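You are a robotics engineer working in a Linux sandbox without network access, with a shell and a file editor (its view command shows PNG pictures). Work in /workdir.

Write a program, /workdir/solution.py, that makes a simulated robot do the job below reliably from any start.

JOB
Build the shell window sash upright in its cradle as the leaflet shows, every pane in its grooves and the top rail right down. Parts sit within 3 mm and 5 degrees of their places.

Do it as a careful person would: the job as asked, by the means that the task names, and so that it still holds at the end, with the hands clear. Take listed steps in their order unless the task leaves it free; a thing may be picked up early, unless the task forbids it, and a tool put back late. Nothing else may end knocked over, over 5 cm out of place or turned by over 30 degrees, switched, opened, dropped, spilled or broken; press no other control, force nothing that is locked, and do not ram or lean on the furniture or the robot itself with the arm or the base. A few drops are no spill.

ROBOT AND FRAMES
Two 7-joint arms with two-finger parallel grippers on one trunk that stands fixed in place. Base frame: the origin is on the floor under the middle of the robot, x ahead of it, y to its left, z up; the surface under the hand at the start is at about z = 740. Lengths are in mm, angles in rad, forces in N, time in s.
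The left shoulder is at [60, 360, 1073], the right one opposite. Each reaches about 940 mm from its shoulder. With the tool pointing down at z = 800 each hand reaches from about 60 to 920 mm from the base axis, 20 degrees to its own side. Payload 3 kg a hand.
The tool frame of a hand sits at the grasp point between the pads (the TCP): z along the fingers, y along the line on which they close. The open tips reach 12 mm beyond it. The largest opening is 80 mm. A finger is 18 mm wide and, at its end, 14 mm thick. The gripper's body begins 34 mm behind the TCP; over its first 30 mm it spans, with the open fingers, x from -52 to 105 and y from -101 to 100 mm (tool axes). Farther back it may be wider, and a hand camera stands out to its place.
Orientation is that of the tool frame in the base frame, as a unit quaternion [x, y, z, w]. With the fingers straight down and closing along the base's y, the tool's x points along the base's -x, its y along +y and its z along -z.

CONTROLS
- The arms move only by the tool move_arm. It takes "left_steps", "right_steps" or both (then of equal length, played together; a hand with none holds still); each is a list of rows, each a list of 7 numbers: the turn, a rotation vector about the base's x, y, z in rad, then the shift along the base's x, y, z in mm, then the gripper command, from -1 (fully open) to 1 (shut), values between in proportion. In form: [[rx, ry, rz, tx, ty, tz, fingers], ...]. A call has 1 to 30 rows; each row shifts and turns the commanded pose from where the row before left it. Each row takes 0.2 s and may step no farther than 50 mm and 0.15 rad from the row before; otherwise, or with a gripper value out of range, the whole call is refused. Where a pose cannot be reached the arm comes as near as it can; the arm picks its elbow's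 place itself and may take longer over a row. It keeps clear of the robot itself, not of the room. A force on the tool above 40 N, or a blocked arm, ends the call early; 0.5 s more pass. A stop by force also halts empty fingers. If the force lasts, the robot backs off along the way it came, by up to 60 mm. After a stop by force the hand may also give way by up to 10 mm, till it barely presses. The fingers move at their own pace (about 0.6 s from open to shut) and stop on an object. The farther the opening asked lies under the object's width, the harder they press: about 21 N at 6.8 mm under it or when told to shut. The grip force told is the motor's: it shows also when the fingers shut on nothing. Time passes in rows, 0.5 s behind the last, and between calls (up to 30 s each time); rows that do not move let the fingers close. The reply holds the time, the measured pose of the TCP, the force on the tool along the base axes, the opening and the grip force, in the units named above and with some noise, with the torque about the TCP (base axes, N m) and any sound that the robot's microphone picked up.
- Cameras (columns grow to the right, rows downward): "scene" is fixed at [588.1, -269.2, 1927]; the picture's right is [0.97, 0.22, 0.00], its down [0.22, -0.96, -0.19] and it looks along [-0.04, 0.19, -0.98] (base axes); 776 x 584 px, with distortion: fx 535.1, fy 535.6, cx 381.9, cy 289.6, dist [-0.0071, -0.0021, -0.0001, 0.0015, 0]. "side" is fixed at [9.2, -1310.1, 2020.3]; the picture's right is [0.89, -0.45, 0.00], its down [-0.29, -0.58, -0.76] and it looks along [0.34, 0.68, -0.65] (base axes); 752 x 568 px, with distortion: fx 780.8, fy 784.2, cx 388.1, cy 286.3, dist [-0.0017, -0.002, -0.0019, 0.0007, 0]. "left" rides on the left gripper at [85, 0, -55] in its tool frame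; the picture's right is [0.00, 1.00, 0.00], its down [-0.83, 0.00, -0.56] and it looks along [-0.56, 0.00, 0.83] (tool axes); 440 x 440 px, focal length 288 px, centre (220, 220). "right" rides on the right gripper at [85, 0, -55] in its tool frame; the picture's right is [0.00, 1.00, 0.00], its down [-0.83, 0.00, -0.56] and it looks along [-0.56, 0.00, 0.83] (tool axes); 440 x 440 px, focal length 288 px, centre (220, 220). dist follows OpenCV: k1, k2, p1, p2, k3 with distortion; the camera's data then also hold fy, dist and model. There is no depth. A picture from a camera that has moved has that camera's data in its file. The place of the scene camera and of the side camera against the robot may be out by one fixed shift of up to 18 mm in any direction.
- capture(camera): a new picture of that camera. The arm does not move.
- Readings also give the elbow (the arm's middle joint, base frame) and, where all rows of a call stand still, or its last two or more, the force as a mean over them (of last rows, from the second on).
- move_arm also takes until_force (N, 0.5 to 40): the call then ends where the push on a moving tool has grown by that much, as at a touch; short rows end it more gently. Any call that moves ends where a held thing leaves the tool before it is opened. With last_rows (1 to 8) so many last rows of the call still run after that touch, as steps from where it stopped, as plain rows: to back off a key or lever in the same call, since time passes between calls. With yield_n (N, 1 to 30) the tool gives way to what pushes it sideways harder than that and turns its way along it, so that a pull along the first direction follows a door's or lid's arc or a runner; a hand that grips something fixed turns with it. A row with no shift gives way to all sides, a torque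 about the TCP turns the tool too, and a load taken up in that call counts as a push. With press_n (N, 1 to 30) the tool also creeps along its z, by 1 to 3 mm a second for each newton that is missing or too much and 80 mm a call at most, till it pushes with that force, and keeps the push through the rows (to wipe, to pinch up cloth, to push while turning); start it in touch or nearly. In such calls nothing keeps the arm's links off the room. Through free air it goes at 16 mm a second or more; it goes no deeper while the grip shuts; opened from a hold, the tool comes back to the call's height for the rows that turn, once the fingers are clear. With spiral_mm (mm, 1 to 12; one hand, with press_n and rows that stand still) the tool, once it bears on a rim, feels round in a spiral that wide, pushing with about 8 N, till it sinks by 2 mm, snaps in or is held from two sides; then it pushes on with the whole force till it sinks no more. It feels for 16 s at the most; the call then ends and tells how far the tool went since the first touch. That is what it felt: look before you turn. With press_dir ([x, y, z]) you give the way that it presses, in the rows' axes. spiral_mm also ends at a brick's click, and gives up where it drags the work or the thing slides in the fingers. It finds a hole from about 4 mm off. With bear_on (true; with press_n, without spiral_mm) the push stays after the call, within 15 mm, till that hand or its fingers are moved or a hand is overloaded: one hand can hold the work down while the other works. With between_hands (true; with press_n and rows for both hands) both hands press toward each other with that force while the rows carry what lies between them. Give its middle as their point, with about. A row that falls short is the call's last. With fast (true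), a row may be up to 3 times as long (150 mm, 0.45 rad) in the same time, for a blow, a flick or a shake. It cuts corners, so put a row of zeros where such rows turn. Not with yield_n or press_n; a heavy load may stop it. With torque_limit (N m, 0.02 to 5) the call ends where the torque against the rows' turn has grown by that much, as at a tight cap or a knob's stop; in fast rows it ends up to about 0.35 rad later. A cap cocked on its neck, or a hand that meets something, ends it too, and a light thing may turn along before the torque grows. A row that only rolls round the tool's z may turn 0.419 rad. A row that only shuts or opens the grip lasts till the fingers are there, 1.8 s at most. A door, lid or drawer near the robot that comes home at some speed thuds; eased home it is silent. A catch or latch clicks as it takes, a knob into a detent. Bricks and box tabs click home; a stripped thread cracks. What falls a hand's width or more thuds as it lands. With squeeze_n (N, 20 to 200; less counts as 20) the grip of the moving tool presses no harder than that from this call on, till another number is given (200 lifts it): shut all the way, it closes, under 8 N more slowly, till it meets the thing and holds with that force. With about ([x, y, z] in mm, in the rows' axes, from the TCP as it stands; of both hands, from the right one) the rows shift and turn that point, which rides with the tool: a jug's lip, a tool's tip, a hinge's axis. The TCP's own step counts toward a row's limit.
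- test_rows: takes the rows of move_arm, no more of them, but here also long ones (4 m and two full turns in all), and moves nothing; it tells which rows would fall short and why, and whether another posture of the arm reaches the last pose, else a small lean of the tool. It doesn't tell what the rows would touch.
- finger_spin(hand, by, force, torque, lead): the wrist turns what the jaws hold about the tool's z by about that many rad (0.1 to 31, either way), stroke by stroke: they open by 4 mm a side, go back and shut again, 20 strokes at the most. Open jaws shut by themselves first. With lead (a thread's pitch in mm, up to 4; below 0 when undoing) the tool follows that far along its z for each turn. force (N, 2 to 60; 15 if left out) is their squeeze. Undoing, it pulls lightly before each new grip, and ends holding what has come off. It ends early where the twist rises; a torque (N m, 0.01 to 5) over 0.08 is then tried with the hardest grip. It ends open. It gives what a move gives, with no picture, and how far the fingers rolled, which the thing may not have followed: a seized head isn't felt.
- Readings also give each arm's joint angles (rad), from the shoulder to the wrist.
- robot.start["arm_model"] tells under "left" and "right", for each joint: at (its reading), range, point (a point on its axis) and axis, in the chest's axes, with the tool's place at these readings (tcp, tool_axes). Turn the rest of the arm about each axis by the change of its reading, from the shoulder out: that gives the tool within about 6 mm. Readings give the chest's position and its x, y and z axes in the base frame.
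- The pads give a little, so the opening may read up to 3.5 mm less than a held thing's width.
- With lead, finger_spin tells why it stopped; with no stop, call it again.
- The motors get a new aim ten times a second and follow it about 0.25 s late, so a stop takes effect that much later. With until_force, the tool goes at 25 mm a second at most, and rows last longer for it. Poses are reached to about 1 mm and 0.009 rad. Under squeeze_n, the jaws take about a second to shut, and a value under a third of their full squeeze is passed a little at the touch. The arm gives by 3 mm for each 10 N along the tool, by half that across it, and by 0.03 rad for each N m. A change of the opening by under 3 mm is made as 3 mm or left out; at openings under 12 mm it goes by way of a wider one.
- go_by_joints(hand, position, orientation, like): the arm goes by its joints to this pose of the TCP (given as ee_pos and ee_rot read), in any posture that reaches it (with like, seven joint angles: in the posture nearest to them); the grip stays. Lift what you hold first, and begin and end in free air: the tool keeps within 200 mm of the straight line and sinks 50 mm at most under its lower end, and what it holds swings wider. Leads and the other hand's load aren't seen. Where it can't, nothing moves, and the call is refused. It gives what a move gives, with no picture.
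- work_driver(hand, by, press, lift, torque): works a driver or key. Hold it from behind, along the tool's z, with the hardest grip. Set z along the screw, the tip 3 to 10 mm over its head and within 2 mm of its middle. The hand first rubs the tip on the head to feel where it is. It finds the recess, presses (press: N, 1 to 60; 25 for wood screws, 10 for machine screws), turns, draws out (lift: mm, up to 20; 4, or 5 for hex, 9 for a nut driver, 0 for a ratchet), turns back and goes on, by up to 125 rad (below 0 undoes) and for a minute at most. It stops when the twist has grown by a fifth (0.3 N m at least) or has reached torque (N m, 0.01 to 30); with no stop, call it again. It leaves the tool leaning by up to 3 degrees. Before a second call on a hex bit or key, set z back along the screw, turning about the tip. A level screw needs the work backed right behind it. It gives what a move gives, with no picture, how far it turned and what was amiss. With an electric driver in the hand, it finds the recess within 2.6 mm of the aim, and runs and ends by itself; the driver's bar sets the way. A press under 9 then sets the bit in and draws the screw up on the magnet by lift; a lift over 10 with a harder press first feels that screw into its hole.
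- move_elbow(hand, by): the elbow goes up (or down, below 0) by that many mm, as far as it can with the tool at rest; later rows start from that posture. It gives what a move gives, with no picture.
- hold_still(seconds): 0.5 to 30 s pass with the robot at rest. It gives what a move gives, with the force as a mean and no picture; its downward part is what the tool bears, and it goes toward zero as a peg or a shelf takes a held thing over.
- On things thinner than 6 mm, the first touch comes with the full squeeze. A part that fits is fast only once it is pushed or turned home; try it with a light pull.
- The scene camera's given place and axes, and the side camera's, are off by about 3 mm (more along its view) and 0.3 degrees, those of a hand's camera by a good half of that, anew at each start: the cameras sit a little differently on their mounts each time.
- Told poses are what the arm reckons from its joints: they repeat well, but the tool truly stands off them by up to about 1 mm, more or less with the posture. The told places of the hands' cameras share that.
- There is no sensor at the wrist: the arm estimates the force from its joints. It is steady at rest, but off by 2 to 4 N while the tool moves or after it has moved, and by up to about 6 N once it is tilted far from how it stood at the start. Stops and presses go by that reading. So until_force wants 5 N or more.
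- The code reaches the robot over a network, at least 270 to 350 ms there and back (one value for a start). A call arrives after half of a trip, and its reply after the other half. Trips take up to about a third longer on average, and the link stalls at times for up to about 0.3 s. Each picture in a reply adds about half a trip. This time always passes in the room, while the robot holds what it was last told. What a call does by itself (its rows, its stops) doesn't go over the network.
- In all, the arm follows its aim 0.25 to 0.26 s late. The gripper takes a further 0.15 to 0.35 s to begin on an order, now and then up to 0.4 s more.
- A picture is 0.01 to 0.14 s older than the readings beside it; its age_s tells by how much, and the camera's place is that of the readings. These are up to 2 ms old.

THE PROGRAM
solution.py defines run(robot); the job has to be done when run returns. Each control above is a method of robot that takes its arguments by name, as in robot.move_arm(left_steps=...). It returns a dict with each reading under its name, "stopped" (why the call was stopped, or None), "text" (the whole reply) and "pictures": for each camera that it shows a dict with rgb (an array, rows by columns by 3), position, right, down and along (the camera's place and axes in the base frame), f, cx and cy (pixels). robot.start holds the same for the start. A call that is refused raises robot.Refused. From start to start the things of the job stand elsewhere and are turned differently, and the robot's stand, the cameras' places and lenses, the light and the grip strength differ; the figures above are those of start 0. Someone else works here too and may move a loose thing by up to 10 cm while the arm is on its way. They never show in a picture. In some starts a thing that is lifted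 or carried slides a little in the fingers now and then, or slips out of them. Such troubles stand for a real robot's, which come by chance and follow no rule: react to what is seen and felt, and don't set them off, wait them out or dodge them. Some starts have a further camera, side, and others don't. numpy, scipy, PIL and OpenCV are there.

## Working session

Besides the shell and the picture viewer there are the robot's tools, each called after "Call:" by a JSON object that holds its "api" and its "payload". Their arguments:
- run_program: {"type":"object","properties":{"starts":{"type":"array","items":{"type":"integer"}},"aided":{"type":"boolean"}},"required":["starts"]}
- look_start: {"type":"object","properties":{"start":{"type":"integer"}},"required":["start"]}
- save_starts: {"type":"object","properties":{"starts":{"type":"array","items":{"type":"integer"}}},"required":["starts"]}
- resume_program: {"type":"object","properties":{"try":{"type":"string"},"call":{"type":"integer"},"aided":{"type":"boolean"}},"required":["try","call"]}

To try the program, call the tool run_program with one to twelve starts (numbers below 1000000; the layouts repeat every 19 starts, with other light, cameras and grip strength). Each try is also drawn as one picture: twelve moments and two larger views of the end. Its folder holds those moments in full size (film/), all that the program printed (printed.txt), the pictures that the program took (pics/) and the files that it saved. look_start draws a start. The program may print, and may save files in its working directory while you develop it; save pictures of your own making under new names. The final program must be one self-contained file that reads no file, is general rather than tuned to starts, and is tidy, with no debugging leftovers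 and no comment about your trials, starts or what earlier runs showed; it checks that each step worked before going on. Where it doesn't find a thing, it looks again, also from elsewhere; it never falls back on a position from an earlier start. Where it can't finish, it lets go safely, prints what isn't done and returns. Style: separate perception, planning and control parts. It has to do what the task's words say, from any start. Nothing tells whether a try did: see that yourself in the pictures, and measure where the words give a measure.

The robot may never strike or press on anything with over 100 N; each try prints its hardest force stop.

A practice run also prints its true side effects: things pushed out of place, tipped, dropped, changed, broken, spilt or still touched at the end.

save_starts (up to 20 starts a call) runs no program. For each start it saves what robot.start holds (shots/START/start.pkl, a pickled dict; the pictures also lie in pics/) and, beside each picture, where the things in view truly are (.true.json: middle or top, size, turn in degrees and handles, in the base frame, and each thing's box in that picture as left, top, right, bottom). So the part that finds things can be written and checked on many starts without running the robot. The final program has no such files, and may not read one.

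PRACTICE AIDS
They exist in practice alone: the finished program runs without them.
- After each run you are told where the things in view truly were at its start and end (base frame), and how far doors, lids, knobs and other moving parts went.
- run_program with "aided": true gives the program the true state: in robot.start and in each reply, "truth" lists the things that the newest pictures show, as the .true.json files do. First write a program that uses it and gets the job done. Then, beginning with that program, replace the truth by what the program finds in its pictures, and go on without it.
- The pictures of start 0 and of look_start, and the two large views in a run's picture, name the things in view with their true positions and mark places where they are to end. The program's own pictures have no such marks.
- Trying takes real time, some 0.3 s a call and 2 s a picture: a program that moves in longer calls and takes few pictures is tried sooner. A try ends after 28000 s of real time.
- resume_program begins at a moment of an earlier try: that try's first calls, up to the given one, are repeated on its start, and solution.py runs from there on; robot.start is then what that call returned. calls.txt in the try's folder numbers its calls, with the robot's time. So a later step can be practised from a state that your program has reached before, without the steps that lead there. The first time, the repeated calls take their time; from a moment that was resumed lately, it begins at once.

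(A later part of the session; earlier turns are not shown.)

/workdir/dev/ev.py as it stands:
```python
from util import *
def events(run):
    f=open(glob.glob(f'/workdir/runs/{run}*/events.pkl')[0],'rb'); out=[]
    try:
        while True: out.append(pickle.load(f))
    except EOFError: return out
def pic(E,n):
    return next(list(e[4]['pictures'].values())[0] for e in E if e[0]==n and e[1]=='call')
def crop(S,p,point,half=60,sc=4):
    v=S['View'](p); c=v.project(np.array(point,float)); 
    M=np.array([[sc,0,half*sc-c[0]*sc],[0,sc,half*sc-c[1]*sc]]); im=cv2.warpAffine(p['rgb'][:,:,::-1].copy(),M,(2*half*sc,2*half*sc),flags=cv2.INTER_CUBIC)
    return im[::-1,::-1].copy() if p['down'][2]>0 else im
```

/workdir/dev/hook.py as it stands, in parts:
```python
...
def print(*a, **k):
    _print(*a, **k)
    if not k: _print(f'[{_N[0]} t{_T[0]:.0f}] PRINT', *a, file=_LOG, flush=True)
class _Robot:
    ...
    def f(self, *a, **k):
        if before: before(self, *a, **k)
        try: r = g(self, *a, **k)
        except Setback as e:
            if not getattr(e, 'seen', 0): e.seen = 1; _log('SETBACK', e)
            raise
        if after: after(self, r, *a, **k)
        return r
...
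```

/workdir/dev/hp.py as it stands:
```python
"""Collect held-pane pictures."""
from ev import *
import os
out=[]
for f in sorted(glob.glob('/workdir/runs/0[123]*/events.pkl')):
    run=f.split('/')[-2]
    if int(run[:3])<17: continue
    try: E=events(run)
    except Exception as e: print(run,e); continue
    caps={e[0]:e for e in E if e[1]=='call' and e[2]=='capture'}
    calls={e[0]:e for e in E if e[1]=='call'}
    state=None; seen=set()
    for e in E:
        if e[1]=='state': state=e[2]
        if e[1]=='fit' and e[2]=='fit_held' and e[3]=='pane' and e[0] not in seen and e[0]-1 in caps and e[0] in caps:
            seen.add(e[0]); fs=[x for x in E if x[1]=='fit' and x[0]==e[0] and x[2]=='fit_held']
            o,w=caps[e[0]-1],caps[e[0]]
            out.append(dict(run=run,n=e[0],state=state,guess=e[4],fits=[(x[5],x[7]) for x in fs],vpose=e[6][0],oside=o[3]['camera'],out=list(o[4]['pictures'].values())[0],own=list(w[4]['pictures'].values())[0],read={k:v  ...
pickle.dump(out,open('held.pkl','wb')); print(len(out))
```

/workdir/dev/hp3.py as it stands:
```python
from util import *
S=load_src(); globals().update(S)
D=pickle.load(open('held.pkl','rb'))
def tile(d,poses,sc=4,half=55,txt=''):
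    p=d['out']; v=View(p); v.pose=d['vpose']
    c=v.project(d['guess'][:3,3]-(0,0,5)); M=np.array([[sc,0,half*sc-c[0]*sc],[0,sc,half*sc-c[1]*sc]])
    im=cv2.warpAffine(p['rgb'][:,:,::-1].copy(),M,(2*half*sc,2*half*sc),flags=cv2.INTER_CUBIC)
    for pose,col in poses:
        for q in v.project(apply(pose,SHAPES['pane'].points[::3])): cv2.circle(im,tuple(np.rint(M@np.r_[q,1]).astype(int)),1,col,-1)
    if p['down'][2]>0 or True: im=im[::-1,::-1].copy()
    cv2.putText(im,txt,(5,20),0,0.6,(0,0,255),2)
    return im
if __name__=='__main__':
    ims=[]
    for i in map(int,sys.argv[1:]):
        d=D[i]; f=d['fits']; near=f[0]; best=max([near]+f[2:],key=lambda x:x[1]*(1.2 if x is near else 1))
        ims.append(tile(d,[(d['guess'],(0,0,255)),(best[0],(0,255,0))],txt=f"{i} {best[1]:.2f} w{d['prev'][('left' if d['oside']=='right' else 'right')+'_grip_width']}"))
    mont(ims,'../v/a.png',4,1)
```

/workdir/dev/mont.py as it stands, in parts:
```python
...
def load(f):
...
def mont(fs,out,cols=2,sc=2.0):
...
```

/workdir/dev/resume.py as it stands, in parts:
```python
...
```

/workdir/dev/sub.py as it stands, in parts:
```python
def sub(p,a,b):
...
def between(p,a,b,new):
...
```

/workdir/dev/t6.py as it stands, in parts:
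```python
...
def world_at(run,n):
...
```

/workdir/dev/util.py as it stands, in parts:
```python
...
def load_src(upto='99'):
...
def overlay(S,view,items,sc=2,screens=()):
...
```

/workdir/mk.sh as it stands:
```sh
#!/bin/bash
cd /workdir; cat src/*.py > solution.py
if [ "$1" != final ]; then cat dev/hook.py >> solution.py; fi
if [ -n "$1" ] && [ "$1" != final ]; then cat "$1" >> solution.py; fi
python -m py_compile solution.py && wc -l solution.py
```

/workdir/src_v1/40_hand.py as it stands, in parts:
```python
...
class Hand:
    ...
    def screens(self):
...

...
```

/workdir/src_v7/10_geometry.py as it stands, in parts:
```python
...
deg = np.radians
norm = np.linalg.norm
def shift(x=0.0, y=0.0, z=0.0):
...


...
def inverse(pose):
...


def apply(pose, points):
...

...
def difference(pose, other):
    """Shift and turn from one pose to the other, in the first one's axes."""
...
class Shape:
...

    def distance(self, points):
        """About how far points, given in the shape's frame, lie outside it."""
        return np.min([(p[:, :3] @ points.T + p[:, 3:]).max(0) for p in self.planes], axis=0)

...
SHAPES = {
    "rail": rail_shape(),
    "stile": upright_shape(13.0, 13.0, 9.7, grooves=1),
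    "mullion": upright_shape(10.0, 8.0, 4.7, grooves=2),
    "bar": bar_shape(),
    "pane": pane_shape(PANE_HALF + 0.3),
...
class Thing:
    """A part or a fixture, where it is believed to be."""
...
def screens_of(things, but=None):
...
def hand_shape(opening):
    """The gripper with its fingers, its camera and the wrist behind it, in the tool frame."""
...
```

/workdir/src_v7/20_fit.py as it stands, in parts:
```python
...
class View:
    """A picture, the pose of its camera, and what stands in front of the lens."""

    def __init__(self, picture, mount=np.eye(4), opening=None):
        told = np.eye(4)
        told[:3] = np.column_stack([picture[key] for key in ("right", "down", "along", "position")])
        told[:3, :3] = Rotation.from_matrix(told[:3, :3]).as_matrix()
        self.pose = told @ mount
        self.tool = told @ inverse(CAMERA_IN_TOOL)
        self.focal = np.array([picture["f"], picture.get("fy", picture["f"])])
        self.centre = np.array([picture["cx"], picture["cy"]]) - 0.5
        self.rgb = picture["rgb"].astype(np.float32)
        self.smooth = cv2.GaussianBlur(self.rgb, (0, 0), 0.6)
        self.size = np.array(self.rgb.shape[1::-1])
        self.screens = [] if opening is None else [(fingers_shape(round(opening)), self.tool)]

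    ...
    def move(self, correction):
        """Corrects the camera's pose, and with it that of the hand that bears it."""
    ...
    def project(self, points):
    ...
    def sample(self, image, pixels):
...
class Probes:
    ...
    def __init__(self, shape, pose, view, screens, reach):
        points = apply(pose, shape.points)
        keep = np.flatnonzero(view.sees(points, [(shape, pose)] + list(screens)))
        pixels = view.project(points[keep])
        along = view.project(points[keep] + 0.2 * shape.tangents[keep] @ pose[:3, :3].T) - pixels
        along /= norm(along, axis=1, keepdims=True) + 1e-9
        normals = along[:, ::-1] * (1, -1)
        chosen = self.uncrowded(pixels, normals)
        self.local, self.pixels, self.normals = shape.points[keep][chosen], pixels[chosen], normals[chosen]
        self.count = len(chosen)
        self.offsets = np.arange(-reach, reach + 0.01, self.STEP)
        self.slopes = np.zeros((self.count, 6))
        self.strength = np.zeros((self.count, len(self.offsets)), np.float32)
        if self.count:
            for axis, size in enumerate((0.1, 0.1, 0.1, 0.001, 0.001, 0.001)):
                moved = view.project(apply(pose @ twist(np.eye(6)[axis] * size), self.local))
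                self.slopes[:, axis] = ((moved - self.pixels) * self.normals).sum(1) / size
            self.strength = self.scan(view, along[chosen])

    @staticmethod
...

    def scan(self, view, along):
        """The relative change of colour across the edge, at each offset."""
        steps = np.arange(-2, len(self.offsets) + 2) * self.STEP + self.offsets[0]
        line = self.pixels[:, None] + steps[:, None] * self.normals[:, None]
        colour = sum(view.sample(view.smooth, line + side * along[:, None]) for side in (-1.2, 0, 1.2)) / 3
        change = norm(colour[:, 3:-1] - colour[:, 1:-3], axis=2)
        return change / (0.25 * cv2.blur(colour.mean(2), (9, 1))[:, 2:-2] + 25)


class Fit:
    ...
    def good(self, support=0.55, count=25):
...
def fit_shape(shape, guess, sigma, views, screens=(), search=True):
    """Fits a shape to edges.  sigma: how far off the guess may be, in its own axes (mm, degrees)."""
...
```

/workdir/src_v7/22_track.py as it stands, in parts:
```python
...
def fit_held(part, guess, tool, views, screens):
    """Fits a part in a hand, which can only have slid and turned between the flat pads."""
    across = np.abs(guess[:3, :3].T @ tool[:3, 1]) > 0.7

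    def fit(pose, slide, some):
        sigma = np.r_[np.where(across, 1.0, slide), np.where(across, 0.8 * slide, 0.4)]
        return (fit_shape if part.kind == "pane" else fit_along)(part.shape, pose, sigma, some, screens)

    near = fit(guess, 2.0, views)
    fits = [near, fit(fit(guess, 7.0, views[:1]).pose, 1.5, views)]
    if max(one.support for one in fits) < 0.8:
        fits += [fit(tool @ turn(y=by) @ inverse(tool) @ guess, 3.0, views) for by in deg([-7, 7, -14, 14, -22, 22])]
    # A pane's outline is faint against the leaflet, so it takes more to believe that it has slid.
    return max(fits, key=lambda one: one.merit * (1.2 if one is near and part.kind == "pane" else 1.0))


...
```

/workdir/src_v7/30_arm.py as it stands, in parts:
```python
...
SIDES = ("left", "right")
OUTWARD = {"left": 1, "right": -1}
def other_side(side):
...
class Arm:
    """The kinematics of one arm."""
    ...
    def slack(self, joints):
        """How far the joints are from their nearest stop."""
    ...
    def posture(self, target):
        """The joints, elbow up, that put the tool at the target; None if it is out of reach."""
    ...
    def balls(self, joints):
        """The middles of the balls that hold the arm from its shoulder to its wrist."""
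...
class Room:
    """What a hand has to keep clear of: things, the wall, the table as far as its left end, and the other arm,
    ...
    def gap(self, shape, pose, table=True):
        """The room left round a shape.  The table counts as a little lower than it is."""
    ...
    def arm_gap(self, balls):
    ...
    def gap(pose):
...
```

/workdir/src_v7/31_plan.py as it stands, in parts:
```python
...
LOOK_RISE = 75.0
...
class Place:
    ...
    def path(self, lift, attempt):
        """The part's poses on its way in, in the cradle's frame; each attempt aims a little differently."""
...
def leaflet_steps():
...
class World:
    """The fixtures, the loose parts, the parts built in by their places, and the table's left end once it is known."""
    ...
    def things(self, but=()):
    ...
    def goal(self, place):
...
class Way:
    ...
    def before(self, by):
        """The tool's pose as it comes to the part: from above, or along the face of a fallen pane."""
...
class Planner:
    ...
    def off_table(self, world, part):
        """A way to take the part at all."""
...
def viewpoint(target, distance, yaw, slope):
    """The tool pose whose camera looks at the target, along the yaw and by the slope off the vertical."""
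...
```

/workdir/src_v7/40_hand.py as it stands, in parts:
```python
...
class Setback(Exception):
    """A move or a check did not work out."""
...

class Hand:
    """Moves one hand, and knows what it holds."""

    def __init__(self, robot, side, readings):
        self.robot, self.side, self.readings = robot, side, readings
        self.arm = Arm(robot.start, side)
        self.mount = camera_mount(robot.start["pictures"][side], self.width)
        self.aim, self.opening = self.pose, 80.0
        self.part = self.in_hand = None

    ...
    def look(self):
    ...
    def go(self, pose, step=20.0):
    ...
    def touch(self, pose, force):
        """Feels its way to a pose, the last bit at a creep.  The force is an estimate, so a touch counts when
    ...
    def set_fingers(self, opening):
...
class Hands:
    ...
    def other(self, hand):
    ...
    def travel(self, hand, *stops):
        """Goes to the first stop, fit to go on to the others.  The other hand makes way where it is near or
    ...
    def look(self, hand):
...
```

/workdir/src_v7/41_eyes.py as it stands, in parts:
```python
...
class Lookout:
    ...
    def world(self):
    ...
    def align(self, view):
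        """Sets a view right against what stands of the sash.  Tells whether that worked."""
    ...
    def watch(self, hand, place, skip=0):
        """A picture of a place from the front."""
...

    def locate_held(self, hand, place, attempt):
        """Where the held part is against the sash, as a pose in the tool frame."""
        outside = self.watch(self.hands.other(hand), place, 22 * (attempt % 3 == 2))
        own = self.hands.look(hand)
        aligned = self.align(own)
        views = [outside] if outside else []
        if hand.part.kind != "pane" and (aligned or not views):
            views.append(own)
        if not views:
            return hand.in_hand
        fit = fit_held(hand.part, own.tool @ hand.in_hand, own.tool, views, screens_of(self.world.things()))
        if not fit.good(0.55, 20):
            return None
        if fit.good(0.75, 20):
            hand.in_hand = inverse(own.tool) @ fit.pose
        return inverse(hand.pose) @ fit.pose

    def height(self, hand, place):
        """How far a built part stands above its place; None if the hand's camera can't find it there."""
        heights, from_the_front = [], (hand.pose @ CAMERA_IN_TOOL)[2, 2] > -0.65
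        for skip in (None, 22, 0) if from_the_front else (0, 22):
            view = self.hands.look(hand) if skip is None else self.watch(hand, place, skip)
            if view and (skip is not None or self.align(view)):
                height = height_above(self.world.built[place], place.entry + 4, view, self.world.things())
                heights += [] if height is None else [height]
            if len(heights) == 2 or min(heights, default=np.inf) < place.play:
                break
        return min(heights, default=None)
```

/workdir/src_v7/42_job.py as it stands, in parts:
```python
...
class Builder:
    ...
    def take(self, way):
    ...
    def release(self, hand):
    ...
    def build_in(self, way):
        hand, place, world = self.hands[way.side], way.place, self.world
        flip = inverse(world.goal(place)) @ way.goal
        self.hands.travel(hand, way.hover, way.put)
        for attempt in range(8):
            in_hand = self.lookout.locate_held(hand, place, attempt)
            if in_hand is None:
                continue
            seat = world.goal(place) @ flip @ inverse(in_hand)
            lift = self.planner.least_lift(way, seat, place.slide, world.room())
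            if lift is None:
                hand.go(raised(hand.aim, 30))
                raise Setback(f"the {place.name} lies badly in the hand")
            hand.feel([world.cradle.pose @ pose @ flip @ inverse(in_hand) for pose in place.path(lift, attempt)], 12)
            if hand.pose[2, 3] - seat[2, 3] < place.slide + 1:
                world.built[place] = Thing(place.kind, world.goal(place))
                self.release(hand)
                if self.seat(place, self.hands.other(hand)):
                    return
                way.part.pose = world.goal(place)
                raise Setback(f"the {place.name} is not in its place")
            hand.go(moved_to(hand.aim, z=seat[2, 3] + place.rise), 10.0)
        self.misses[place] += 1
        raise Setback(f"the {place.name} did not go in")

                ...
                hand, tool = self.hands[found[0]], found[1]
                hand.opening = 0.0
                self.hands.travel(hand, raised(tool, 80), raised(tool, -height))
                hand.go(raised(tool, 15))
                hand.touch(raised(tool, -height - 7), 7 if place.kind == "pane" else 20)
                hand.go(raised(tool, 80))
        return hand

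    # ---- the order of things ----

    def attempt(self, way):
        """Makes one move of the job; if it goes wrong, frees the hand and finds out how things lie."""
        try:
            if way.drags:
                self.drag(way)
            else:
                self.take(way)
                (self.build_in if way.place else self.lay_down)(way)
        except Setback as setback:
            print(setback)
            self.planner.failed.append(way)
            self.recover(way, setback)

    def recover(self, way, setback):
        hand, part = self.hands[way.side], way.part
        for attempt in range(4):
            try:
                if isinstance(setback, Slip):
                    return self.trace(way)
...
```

```bash
cd /workdir/dev && cat > hp4.py <<'E'
from ev import *
S=load_src(); globals().update(S); np.set_printoptions(precision=1,suppress=True,linewidth=200)
D=pickle.load(open('held.pkl','rb')); start=events('037_start106')[0][2]; arms={h:Arm(start,h) for h in SIDES}
def world_of(st):
    w=World({k:Thing(k,p) for k,p in st['fixtures'].items()},[Thing(*x) for x in st['loose']],end=st.get('end',np.inf))
    for s in leaflet_steps():
        for p in s:
            if p.name in st['built']: w.built[p]=Thing(p.kind,w.goal(p))
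    return w
if __name__=='__main__':
  for i,d in enumerate(D):
    dist=norm(d['vpose'][:3,3]-d['guess'][:3,3])
    if dist<330: continue
    w=world_of(d['state']); side=d['oside']; o=other_side(side); arm=arms[side]
    room=Room(w.things(),w.wall,w.end,(arms[o],np.array(d['prev'][o+'_joint angles'])))
    target=d['guess'][:3,3]-(0,0,45); ok=[]; why=collections.Counter()
    for distance,yaw,slope in itertools.product((220,250,280,320,350),(-15,0,8,15,22,30,42,55),(55,63,70,77,85)):
        pose=viewpoint(target,distance,deg(-OUTWARD[side]*yaw),deg(slope)); j=arm.posture(pose)
        if arm.slack(j)<=0.1: why['reach']+=1; continue
        g,a=room.gap(hand_shape(80),pose),room.arm_gap(arm.balls(j))
        if min(g,a)>30: ok.append((distance,yaw,slope))
        else: why['hand' if g<=30 else 'arm']+=1
    print(i,d['run'],side,d['guess'][:3,3],round(dist),dict(why),ok[:14])
E
python hp4.py
```

```text
0 021_start7 right [ 631.4 -212.4  993.7] 347 {'hand': 94, 'reach': 60, 'arm': 4} [(220, 42, 85), (220, 55, 77), (220, 55, 85), (250, 22, 85), (250, 30, 85), (250, 42, 77), (250, 42, 85), (250, 55, 70), (250, 55, 77), (250, 55, 85), (280, 0, 77), (280, 22, 85), (280, 30, 70), (280, 30, 77)]
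1 021_start7 right [ 631.5 -212.5  993.6] 347 {'hand': 94, 'reach': 60, 'arm': 4} [(220, 42, 85), (220, 55, 77), (220, 55, 85), (250, 22, 85), (250, 30, 85), (250, 42, 77), (250, 42, 85), (250, 55, 70), (250, 55, 77), (250, 55, 85), (280, 0, 77), (280, 22, 85), (280, 30, 70), (280, 30, 77)]
23 024_start68 right [ 584.7 -164.6  994.6] 394 {'hand': 90, 'reach': 85, 'arm': 2} [(220, 55, 85), (250, 30, 85), (250, 42, 85), (250, 55, 77), (250, 55, 85), (280, -15, 77), (280, 55, 63), (280, 55, 70), (280, 55, 77), (280, 55, 85), (320, -15, 77), (320, 42, 63), (320, 55, 55), (320, 55, 63)]
27 024_start68 right [ 584.3 -164.7  994. ] 410 {'hand': 85, 'reach': 88, 'arm': 3} [(220, 55, 85), (250, 30, 85), (250, 42, 85), (250, 55, 77), (250, 55, 85), (280, -15, 77), (280, 55, 63), (280, 55, 70), (280, 55, 77), (280, 55, 85), (320, -15, 77), (320, 42, 63), (320, 55, 55), (320, 55, 63)]
51 024_start71 right [ 630.2 -162.3  993.9] 416 {'hand': 110, 'reach': 57, 'arm': 5} [(220, 55, 85), (250, 42, 85), (250, 55, 85), (280, 0, 77), (280, 8, 77), (280, 30, 77), (280, 30, 85), (280, 42, 70), (280, 42, 77), (280, 42, 85), (280, 55, 70), (280, 55, 77), (280, 55, 85), (320, 42, 63)]
96 032_start87 right [ 583.7 -165.   993.4] 396 {'hand': 85, 'reach': 89, 'arm': 3} [(220, 55, 85), (250, 30, 85), (250, 42, 85), (250, 55, 77), (250, 55, 85), (280, -15, 77), (280, 55, 63), (280, 55, 70), (280, 55, 77), (280, 55, 85), (320, -15, 77), (320, 42, 63), (320, 55, 55), (320, 55, 63)]
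100 032_start87 right [ 583.4 -165.2  993.7] 412 {'hand': 85, 'reach': 90, 'arm': 2} [(220, 55, 85), (250, 30, 85), (250, 42, 85), (250, 55, 77), (250, 55, 85), (280, -15, 77), (280, 55, 63), (280, 55, 70), (280, 55, 77), (280, 55, 85), (320, -15, 77), (320, 42, 63), (320, 55, 55), (320, 55, 63)]
101 032_start87 right [ 583.3 -164.9  994. ] 412 {'hand': 84, 'reach': 90, 'arm': 3} [(220, 55, 85), (250, 30, 85), (250, 42, 85), (250, 55, 77), (250, 55, 85), (280, -15, 77), (280, 55, 63), (280, 55, 70), (280, 55, 77), (280, 55, 85), (320, -15, 77), (320, 42, 63), (320, 55, 55), (320, 55, 63)]
196 037_start100 right [ 583.  -189.2  993.9] 412 {'hand': 77, 'reach': 96} [(220, 55, 85), (250, 30, 85), (250, 42, 77), (250, 42, 85), (250, 55, 70), (250, 55, 77), (250, 55, 85), (280, -15, 77), (280, 55, 63), (280, 55, 70), (280, 55, 77), (280, 55, 85), (320, -15, 77), (320, 42, 63)]
205 037_start101 right [ 584.  -213.3  994.1] 409 {'hand': 76, 'reach': 100, 'arm': 4} [(220, 55, 85), (250, 22, 85), (250, 55, 77), (250, 55, 85), (280, 42, 70), (280, 55, 70), (280, 55, 77), (280, 55, 85), (320, 42, 63), (320, 55, 55), (320, 55, 63), (320, 55, 70), (320, 55, 77), (320, 55, 85)]
221 037_start103 right [ 581.2 -215.4  993.2] 412 {'hand': 74, 'reach': 103, 'arm': 4} [(220, 55, 85), (250, 22, 85), (250, 55, 77), (250, 55, 85), (280, 55, 70), (280, 55, 77), (280, 55, 85), (320, 42, 63), (320, 55, 55), (320, 55, 63), (320, 55, 70), (320, 55, 77), (320, 55, 85), (350, 42, 63)]
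241 037_start106 right [ 584.4 -161.   993.7] 393 {'hand': 90, 'reach': 85, 'arm': 2} [(220, 55, 85), (250, 30, 85), (250, 42, 85), (250, 55, 77), (250, 55, 85), (280, -15, 77), (280, 55, 63), (280, 55, 70), (280, 55, 77), (280, 55, 85), (320, -15, 77), (320, 42, 63), (320, 55, 55), (320, 55, 63)]
245 037_start106 right [ 583.9 -161.1  992.9] 411 {'hand': 88, 'reach': 86, 'arm': 3} [(220, 55, 85), (250, 30, 85), (250, 42, 85), (250, 55, 77), (250, 55, 85), (280, -15, 77), (280, 55, 63), (280, 55, 70), (280, 55, 77), (280, 55, 85), (320, -15, 77), (320, 42, 63), (320, 55, 55), (320, 55, 63)]
269 037_start109 right [ 631.5 -163.3  993.9] 417 {'hand': 110, 'reach': 57, 'arm': 5} [(220, 55, 85), (250, 42, 85), (250, 55, 85), (280, 0, 77), (280, 8, 77), (280, 30, 77), (280, 30, 85), (280, 42, 70), (280, 42, 77), (280, 42, 85), (280, 55, 70), (280, 55, 77), (280, 55, 85), (320, 42, 63)]
```

```bash
cd /workdir/dev && cat > e.py <<'E'
from sub import *
sub('src/20_fit.py','''    """A picture, the pose of its camera, and what stands in front of the lens."""
''','''    """A picture, the pose of its camera, and what stands in front of the lens.  Edges that are also in its
    backdrop, a picture from the same spot with the thing in question moved, don't count."""
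''')
sub('src/20_fit.py','''        self.smooth = cv2.GaussianBlur(self.rgb, (0, 0), 0.6)
''','''        self.smooth, self.backdrop = cv2.GaussianBlur(self.rgb, (0, 0), 0.6), None
''')
sub('src/20_fit.py','''            self.strength = self.scan(view, along[chosen])
''','''            self.strength = self.scan(view, view.smooth, along[chosen])
            if view.backdrop is not None:
                behind = cv2.dilate(self.scan(view, view.backdrop, along[chosen]), np.ones((1, 5), np.uint8))
                self.strength *= self.strength > 1.3 * behind
''')
sub('src/20_fit.py','def scan(self, view, along):','def scan(self, view, image, along):')
sub('src/20_fit.py','colour = sum(view.sample(view.smooth, line','colour = sum(view.sample(image, line')
sub('dev/hp.py',"out.append(dict(run=run,","nxt=[c for k,c in caps.items() if e[0]<k<=e[0]+5 and c[3]['camera']==o[3]['camera'] and np.linalg.norm(np.subtract(c[4]['pictures'][o[3]['camera']]['position'],o[4]['pictures'][o[3]['camera']]['position']))<0.6]\n            out.append(dict(back=nxt and list(nxt[0][4]['pictures'].values())[0],run=run,")
E
python e.py && python hp.py && cat > hp5.py <<'E'
from hp4 import *
from hp3 import tile
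def setup(d,back):
    w=world_of(d['state']); side=d['oside']; o=other_side(side)
    v=View(d['out'],d['state']['hands'][side][0],80.); v.move(d['vpose']@inverse(v.pose))
    r=d['prev']; tool=shift(*r[o+'_ee_pos']); tool[:3,:3]=Rotation.from_quat(r[o+'_ee_rot']).as_matrix()
    v.screens.append((hand_shape(1),tool))
    if back: v.backdrop=View(d['back']).smooth
    return w,v,tool
if __name__=='__main__':
    ims=[]
    for i in map(int,sys.argv[1:]):
        d=D[i]
        if not d['back']: print(i,'no back'); continue
        res=[]
        for back in (0,1):
            w,v,tool=setup(d,back); f=fit_held(Thing('pane',d['guess']),d['guess'],tool,[v],screens_of(w.things()))
            dv=difference(d['guess'],f.pose); res.append(f); print(i,back,round(f.support,2),f.count,dv[[0,2]],np.degrees(dv[4]).round(1))
        ims.append(tile(d,[(res[0].pose,(0,0,255)),(res[1].pose,(0,255,0))],txt=str(i)))
    mont(ims,'../v/a.png',4,1)
E
time python hp5.py 0 23 27 51 96 100 101 196 205 221 241 245 269 59 87 190
```

```text
286
0 0 0.6 75 [ 1.5 -2.8] -0.3
0 1 0.06 87 [-10.6   1.8] 21.9
23 0 0.75 56 [ 1.4 -1.6] 0.2
23 1 0.85 55 [ 1.4 -0.1] -0.1
27 0 0.79 52 [-3.9 -2.4] -0.0
27 1 0.59 51 [ 0.2 -2.3] -0.2
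51 0 0.76 66 [  1.3 -16. ] -0.2
51 1 0.43 54 [ 1.2 -0.2] 0.0
96 0 0.93 58 [-0.1 -3.3] 0.7
96 1 0.65 57 [-0.  -1.2] 0.0
100 0 0.85 53 [-5.1 -0.9] 1.2
100 1 0.65 51 [ 0.5 -0.7] 0.0
101 0 0.94 51 [8.1 0.8] -4.8
101 1 0.75 52 [8.  0.7] -5.0
196 0 0.84 45 [-1.6 -1.1] -0.1
196 1 0.74 47 [-1.5 -1. ] -0.0
205 0 0.71 52 [ 0.8 -0.9] -0.1
205 1 0.65 52 [ 0.8 -0.9] -0.1
221 0 1.0 51 [ 2.2 -0.1] -0.0
221 1 0.78 51 [ 2.1 -0. ] -0.1
241 0 0.84 58 [ 0.4 -2. ] -0.0
241 1 0.82 57 [ 0.4 -0.5] -0.3
245 0 0.7 57 [ -5.4 -12.4] 0.5
245 1 0.2 50 [-0.6 -0.1] 0.1
269 0 0.96 55 [1.4 0.2] 0.1
269 1 0.55 56 [1.  0.2] -0.3
59 0 0.6 94 [0.3 0.4] -0.0
59 1 0.43 93 [0.3 0.2] -0.0
87 0 0.6 101 [ 0.  -1.8] 0.1
87 1 0.4 100 [-0.1 -1.7] 0.2
190 0 0.56 98 [ 0.1 -0.6] 0.0
190 1 0.48 100 [ 0.1 -0.5] 0.0
real	0m14.444s
user	0m22.764s
sys	0m0.870s
```

```bash
cd /workdir/dev && cat > /tmp/q4.py <<'E'
import sys; sys.path.insert(0,'/workdir/dev')
from hp5 import *
d=D[245]; ims=[]
for back in (0,1):
    w,v,tool=setup(d,back); sc=screens_of(w.things())
    for x,z in ((-1,-11.5),(-0.5,-10),(-5.4,-12.4),(0,0)):
        f=fit_shape(SHAPES['pane'],d['guess']@shift(x,0,z),(1,1,1,.4,1,.4),[v],sc); print(back,x,z,round(f.support,2),round(f.clarity,2),f.count,difference(d['guess'],f.pose)[[0,2]])
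        if (x,z)==(-1,-11.5):
            im=overlay(S,v,[(SHAPES['pane'],f.pose)],6,sc); c=(v.project(f.pose[:3,3])*6).astype(int); ims.append(im[c[1]-250:c[1]+250,c[0]-250:c[0]+250][::-1,::-1])
v=View(d['back']); im=overlay(S,v,[],6); ims.append(im[c[1]-250:c[1]+250,c[0]-250:c[0]+250][::-1,::-1])
cv2.imwrite('../v/a.png',np.hstack(ims))
E
python /tmp/q4.py
```

```text
0 -1 -11.5 0.66 0.39 53 [ -0.9 -11.8]
0 -0.5 -10 0.53 0.29 53 [ -0.7 -10.3]
0 -5.4 -12.4 0.71 0.5 56 [ -5.4 -12.5]
0 0 0 0.37 0.18 51 [-0.1 -0.1]
1 -1 -11.5 0.26 0.16 54 [ -0.9 -11.5]
1 -0.5 -10 0.25 0.16 53 [ -0.7 -10. ]
1 -5.4 -12.4 0.07 0.04 57 [ -5.4 -12.4]
1 0 0 0.19 0.12 52 [-0.2 -0. ]
```

View /workdir/v/a.png

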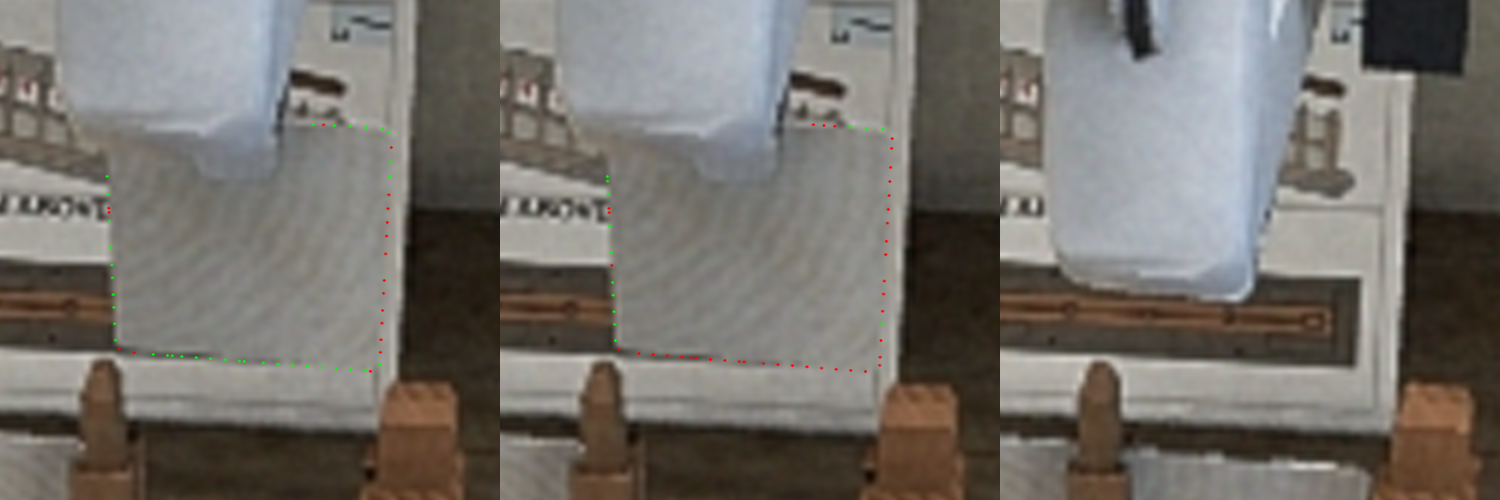

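```bash
cd /workdir/dev && cat > e.py <<'E'
from sub import *
sub('src/22_track.py','''    across = np.abs(guess[:3, :3].T @ tool[:3, 1]) > 0.7

    def fit(pose, slide, some):
        sigma = np.r_[np.where(across, 1.0, slide), np.where(across, 0.8 * slide, 0.4)]
        return (fit_shape if part.kind == "pane" else fit_along)(part.shape, pose, sigma, some, screens)

    near = fit(guess, 2.0, views)
    fits = [near, fit(fit(guess, 7.0, views[:1]).pose, 1.5, views)]
''','''    across, pane = np.abs(guess[:3, :3].T @ tool[:3, 1]) > 0.7, part.kind == "pane"

    def fit(pose, slide, some):
        sigma = np.r_[np.where(across, 1.0, slide), np.where(across, 0.8 * slide, 0.4)]
        return (fit_shape if pane else fit_along)(part.shape, pose, sigma, some, screens)

    near = fit(guess, 2.0, views)
    fits = [near, fit(fit(guess, 7.0, views if pane else views[:1]).pose, 1.5, views)]
''')
sub('src/22_track.py','''one is near and part.kind == "pane" else''','''one is near and pane else''')
between('src/41_eyes.py','    def locate_held(','    def height(','''    def locate_held(self, hand, place, attempt):
        """Where the held part is against the sash, as a pose in the tool frame; None if it is not made out."""
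        outside = self.watch(self.hands.other(hand), place, 22 * (attempt % 3 == 2))
        own, part, screens = self.hands.look(hand), hand.part, screens_of(self.world.things())
        aligned = self.align(own)
        views = [outside] if outside else []
        if part.kind != "pane" and (aligned or not views):
            views.append(own)
        if not views:
            return hand.in_hand
        tool, enough = own.tool, 0.55
        fit = fit_held(part, tool @ hand.in_hand, tool, views, screens)
        if part.kind == "pane" and (not fit.good(0.65, 20) or apart(part.shape, fit.pose, tool @ hand.in_hand) > 3):
            tool, enough = self.second_look(hand, outside) @ tool, 0.35
            fit = fit_held(part, tool @ hand.in_hand, tool, [outside, outside.twin], screens)
        if fit.good(enough + 0.2, 20):
            hand.in_hand = inverse(tool) @ fit.pose
        return inverse(hand.pose) @ fit.pose if fit.good(enough, 20) else None

''')
E
grep -n "lies_flat" -B1 -A2 ../src/10_geometry.py | head; sed -n 1,94p ../src/10_geometry.py
```

```text
291-    @property
292:    def lies_flat(self):
293-        return np.abs(apply(self.pose, self.shape.corners) - apply(self.flat, self.shape.corners)).max() < 2.5
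294-

# =============================================================================
# Geometry
# =============================================================================

TABLE = 740.0
SIGNS = (-1, 1)
deg = np.radians
norm = np.linalg.norm


def shift(x=0.0, y=0.0, z=0.0):
    pose = np.eye(4)
    pose[:3, 3] = x, y, z
    return pose


def turn(x=0.0, y=0.0, z=0.0):
    """The pose that turns by this rotation vector."""
    pose = np.eye(4)
    pose[:3, :3] = cv2.Rodrigues(np.array([x, y, z], float))[0]
    return pose


def twist(six):
    return shift(*six[:3]) @ turn(*six[3:])


def inverse(pose):
    back = np.eye(4)
    back[:3, :3] = pose[:3, :3].T
    back[:3, 3] = -pose[:3, :3].T @ pose[:3, 3]
    return back


def apply(pose, points):
    return np.asarray(points, float) @ pose[:3, :3].T + pose[:3, 3]


def rotvec(matrix):
    return cv2.Rodrigues(np.ascontiguousarray(matrix[:3, :3]))[0].ravel()


def difference(pose, other):
    """Shift and turn from one pose to the other, in the first one's axes."""
    step = inverse(pose) @ other
    return np.r_[step[:3, 3], rotvec(step)]


def heading(pose):
    return np.arctan2(pose[1, 0], pose[0, 0])


def wrap(angle):
    return (angle + np.pi) % (2 * np.pi) - np.pi


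def roll_of(pose):
    return np.arctan2(pose[2, 1], pose[2, 2])


def spot_of(pose):
    """The level pose on the table under a pose."""
    return shift(*pose[:2, 3], TABLE) @ turn(z=heading(pose))


def moved_to(pose, x=None, y=None, z=None):
    pose = pose.copy()
    pose[:3, 3] = [old if new is None else new for old, new in zip(pose[:3, 3], (x, y, z))]
    return pose


def raised(pose, by):
    return shift(z=by) @ pose


DOWN = np.diag([-1.0, 1.0, -1.0, 1.0])
HALF_TURN = turn(z=np.pi)


def corners(xs, ys, zs):
    return np.array(list(itertools.product(xs, ys, zs)), float)


def box(x, y, z):
    return corners((-x, x), (-y, y), (-z, z))


def column(radius, zs):
    return [(radius * np.cos(a), radius * np.sin(a), z) for a in (np.arange(8) + 0.5) * np.pi / 4 for z in zs]


def chain(points):
    return list(zip(points[:-1], points[1:]))
```

```bash
cd /workdir/dev && cat > e.py <<'E'
from sub import *
between('src/41_eyes.py','    def locate_held(','    def height(','''    def second_look(self, hand, first):
        """The view again while the held part is a little aside, reckoned as if the camera had moved instead.
        Each of the two becomes the other's backdrop."""
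        aim, pose = hand.aim, hand.pose
        hand.go(shift(0, 12 * OUTWARD[hand.side], 14) @ aim)
        second = self.hands.other(hand).look()
        second.move(pose @ inverse(hand.pose) @ first.pose @ inverse(second.pose))
        second.screens.append((hand_shape(round(hand.width)), pose))
        first.backdrop, second.backdrop = second.smooth, first.smooth
        hand.go(aim)
        return second

    def locate_held(self, hand, place, attempt):
        """Where the held part is against the sash, as a pose in the tool frame; None if it is not made out."""
        outside = self.watch(self.hands.other(hand), place, 22 * (attempt % 3 == 2))
        own, told, part = self.hands.look(hand), hand.pose, hand.part
        aligned = self.align(own)
        views = [outside] if outside else []
        if part.kind != "pane" and (aligned or not views):
            views.append(own)
        if not views:
            return hand.in_hand
        guess, screens, enough = own.tool @ hand.in_hand, screens_of(self.world.things()), 0.55
        fit = fit_held(part, guess, own.tool, views, screens)
        if part.kind == "pane" and (not fit.good(0.65, 20) or part.shape.apart(fit.pose, guess) > 3):
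            fit, enough = fit_held(part, guess, own.tool, [outside, self.second_look(hand, outside)], screens), 0.35
        if fit.good(enough + 0.2, 20):
            hand.in_hand = inverse(own.tool) @ fit.pose
        return inverse(told) @ fit.pose if fit.good(enough, 20) else None

''')
sub('src/10_geometry.py','''    def distance(self, points):
''','''    def apart(self, pose, other):
        """How far its corners shift, along any axis, from one pose to the other."""
        return np.abs(apply(pose, self.corners) - apply(other, self.corners)).max()

    def distance(self, points):
''')
sub('src/10_geometry.py','return np.abs(apply(self.pose, self.shape.corners) - apply(self.flat, self.shape.corners)).max() < 2.5','return self.shape.apart(self.pose, self.flat) < 2.5')
sub('src/40_hand.py','''class Hand:
''','''class Jam(Setback):
    """A part did not go into its place."""


class Hand:
''')
sub('src/42_job.py','raise Setback(f"the {place.name} did not go in")','raise Jam(f"the {place.name} did not go in")')
sub('src/42_job.py','''    # ---- the order of things ----
''','''    def square_up(self, pane):
        """Pinches a built pane by its top edge, which turns it into line with its grooves if it is not."""
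        way = self.planner.off_table(self.world, pane)
        if way:
            hand = self.hands[way.side]
            hand.opening = way.opening
            self.hands.travel(hand, way.before(LOOK_RISE), way.take)
            view = self.hands.look(hand)
            self.lookout.align(view)
            if hand.touch(way.take @ inverse(view.tool) @ hand.pose, 9) < 2.5:
                hand.set_fingers(0)
            self.release(hand)

    # ---- the order of things ----
''')
sub('src/42_job.py','''            self.recover(way, setback)

''','''            self.recover(way, setback)
            if isinstance(setback, Jam) and way.place in self.steps[-1]:
                # A pane that has missed a groove spreads the uprights too wide for the top rail.
                for place in self.steps[-2]:
                    self.square_up(self.world.built[place])

''')
E
python e.py && cat > /tmp/q5.py <<'E'
import sys; sys.path.insert(0,'/workdir/dev')
from t6 import *
E,st,w,steps,pl=world_at('037_start106',426)
for p in steps[-2]:
    t=time.time(); way=pl.off_table(w,w.built[p]); print(p.name,way and (way.side,way.take[:3,3],way.take[:3,2],way.take[:3,0],way.opening,way.cost),time.time()-t)
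for run,n in (('037_start99',None),('037_start104',None),('037_start100',None)):
    n=[e[0] for e in events(run) if e[1]=='state'][-1]
    E,st,w,steps,pl=world_at(run,n)
    for p in steps[-2]:
        t=time.time(); way=pl.off_table(w,w.built[p]); print(p.name,way and (way.side,way.take[:3,3],way.take[:3,2],way.take[:3,0],way.opening,way.cost),time.time()-t)
E
python /tmp/q5.py; grep ' sash v' ../runs/037_start106/log.txt | tail -n +60 | head -12 | cut -c1-150
```

```text
upper pane 1 ('right', array([583.4,  65.6, 913.1]), array([ 0.,  0., -1.]), array([ 0., -1.,  0.]), 26, 0.0) 0.4131128787994385
upper pane 2 ('right', array([583.4, -10.4, 913.1]), array([ 0.,  0., -1.]), array([ 0., -1.,  0.]), 26, 0.0) 0.027079105377197266
upper pane 3 ('right', array([583.5, -86.4, 913.1]), array([ 0.,  0., -1.]), array([ 0., -1.,  0.]), 26, 0.0) 0.02530074119567871
upper pane 4 ('right', array([ 583.6, -162.4,  913.1]), array([ 0.,  0., -1.]), array([ 0., -1.,  0.]), 26, 0.0) 0.023030519485473633
upper pane 1 ('right', array([632.2, 113.9, 913.1]), array([ 0.,  0., -1.]), array([ 0., -1.,  0.]), 26, 0.0) 0.04063057899475098
upper pane 2 ('right', array([632.4,  37.9, 913.1]), array([ 0.,  0., -1.]), array([ 0., -1.,  0.]), 26, 0.0) 0.023412227630615234
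upper pane 3 ('right', array([632.6, -38.1, 913.1]), array([ 0.,  0., -1.]), array([ 0., -1.,  0.]), 26, 0.0) 0.022199392318725586
upper pane 4 ('right', array([ 632.7, -114.1,  913.1]), array([ 0.,  0., -1.]), array([ 0., -1.,  0.]), 26, 0.0) 0.02070021629333496
upper pane 1 ('right', array([632.5, 162.1, 913.1]), array([ 0.,  0., -1.]), array([ 0., -1.,  0.]), 26, 0.0) 0.05595564842224121
upper pane 2 ('right', array([632.6,  86.1, 913.1]), array([ 0.,  0., -1.]), array([ 0., -1.,  0.]), 26, 0.0) 0.030935049057006836
upper pane 3 ('right', array([632.8,  10.1, 913.1]), array([ 0.,  0., -1.]), array([ 0., -1.,  0.]), 26, 0.0) 0.02402329444885254
upper pane 4 ('right', array([632.9, -65.9, 913.1]), array([ 0.,  0., -1.]), array([ 0., -1.,  0.]), 26, 0.0) 0.02602839469909668
upper pane 1 ('right', array([582.9, -36.4, 913.1]), array([ 0.,  0., -1.]), array([ 0., -1.,  0.]), 26, 0.0) 0.02306389808654785
upper pane 2 ('right', array([ 583. , -112.4,  913.1]), array([ 0.,  0., -1.]), array([ 0., -1.,  0.]), 26, 0.0) 0.023485422134399414
upper pane 3 ('right', array([ 583. , -188.4,  913.1]), array([ 0.,  0., -1.]), array([ 0., -1.,  0.]), 26, 0.0) 0.021895408630371094
upper pane 4 ('right', array([ 583. , -264.4,  913.1]), array([ 0.,  0., -1.]), array([ 0., -1.,  0.]), 26, 0.0) 0.02026200294494629
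[316 t883]  fit align_view sash v1 0.81/0.94/0.55/1078 [-1.5 -0.4 -0.3] [ 0.  -0.   0.1] 
[319 t894]  fit find_again sash v1 0.82/0.99/0.70/427 [-7.5  1.6 -0.1] [-0.  -0.2  0.2] 
[319 t894]  fit find_again sash v1 0.76/0.99/0.64/418 [-0.5  1.1 -0.2] [ 0.1 -0.2  0.1] 
[319 t894]  fit find_again sash v1 0.77/0.90/0.66/433 [ 6.5  1.  -0.1] [-0.  -0.2  0.2] 
[326 t913]  fit align_view sash v1 0.80/0.92/0.55/1226 [-0.2  0.7 -0.4] [ 0.2 -0.1 -0.1] 
[327 t913]  fit align_view sash v1 0.82/0.90/0.54/500 [-0.5 -0.7 -0.4] [0.  0.  0.1] 
[331 t923]  fit align_view sash v1 0.81/0.93/0.54/1247 [-0.2  0.8 -0.2] [ 0.2 -0.1 -0.1] 
[333 t928]  fit find_again sash v1 0.83/0.99/0.64/510 [-6.7 -0.8 -0.6] [ 0.2 -0.  -0.1] 
[333 t928]  fit find_again sash v1 0.88/0.94/0.67/498 [-0.5 -1.4 -1.2] [ 0.  -0.2 -0. ] 
[333 t928]  fit find_again sash v1 0.86/0.94/0.66/499 [ 6.5 -1.7 -1.2] [ 0.  -0.2 -0. ] 
[340 t949]  fit align_view sash v1 0.81/0.91/0.53/1417 [0.1 1.  0.2] [ 0.2 -0.1 -0.1] 
[341 t949]  fit align_view sash v1 0.72/0.85/0.49/556 [-0.9 -0.6  0.1] [ 0.  -0.   0.1] 
```

```bash
cd /workdir/dev && python resume.py 037_start106 413
```

```text
2489 solution.py
```

Call:
{"api": "resume_program", "payload": {"try": "037_start106", "call": 413, "aided": true}}

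```text
start 106: the program ran to its end; ended at 1223 s after 44 calls; force stops 0; side effects: none; picture: runs/038_start106/film.png
truly, at the start (base frame, mm): sash rail middle [499.0, -13.0, 754.0], turned -86.0 degrees; sash rail middle [678.0, -63.0, 754.0], turned -98.0 degrees; sash stile middle [509.0, -390.0, 753.0], turned -94.0 degrees; sash mullion middle [613.0, -390.0, 748.0], turned -90.0 degrees; sash mullion middle [765.0, -476.0, 748.0], turned -58.0 degrees; sash mullion middle [365.0, -293.0, 748.0], turned -107.0 degrees; sash stile middle [568.0, -354.0, 753.0], turned -86.0 degrees; shell pane middle [526.0, 342.0, 779.0], turned -93.0 degrees; shell pane middle [520.0, 254.0, 779.0], turned -93.0 degrees; shell pane middle [582.0, 339.0, 779.0], turned -93.0 degrees; shell pane middle [576.0, 251.0, 779.0], turned -93.0 degrees; shell pane middle [638.0, 335.0, 779.0], turned -93.0 degrees; shell pane middle [632.0, 248.0, 779.0], turned -93.0 degrees; shell pane middle [693.0, 332.0, 779.0], turned -93.0 degrees; shell pane middle [688.0, 244.0, 779.0], turned -93.0 degrees; short bar middle [780.0, 165.0, 747.0], turned -109.0 degrees
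truly, at the end (base frame, mm): sash rail middle [583.0, -49.0, 930.0], turned -90.0 degrees; sash rail middle [583.0, -50.0, 769.0], turned -90.0 degrees; sash stile middle [583.0, 108.0, 850.0], turned -90.0 degrees; sash mullion middle [583.0, -126.0, 849.0], turned -177.0 degrees; sash mullion middle [583.0, -50.0, 849.0], turned 17.0 degrees; sash mullion middle [583.0, 26.0, 849.0], turned 173.0 degrees; sash stile middle [583.0, -207.0, 850.0], turned -90.0 degrees; shell pane middle [582.0, -12.0, 812.0], turned -90.0 degrees; shell pane middle [583.0, 65.0, 812.0], turned -90.0 degrees; shell pane middle [583.0, -163.0, 812.0], turned -90.0 degrees; shell pane middle [583.0, -87.0, 812.0], turned -90.0 degrees; shell pane middle [583.0, -11.0, 885.0], turned -90.0 degrees; shell pane middle [584.0, 65.0, 885.0], turned -90.0 degrees; shell pane middle [582.0, -87.0, 885.0], turned -90.0 degrees; shell pane middle [582.0, -164.0, 885.0], turned 0.0 degrees; short bar middle [583.0, -12.0, 849.0], turned -90.0 degrees
The sash is built.
```

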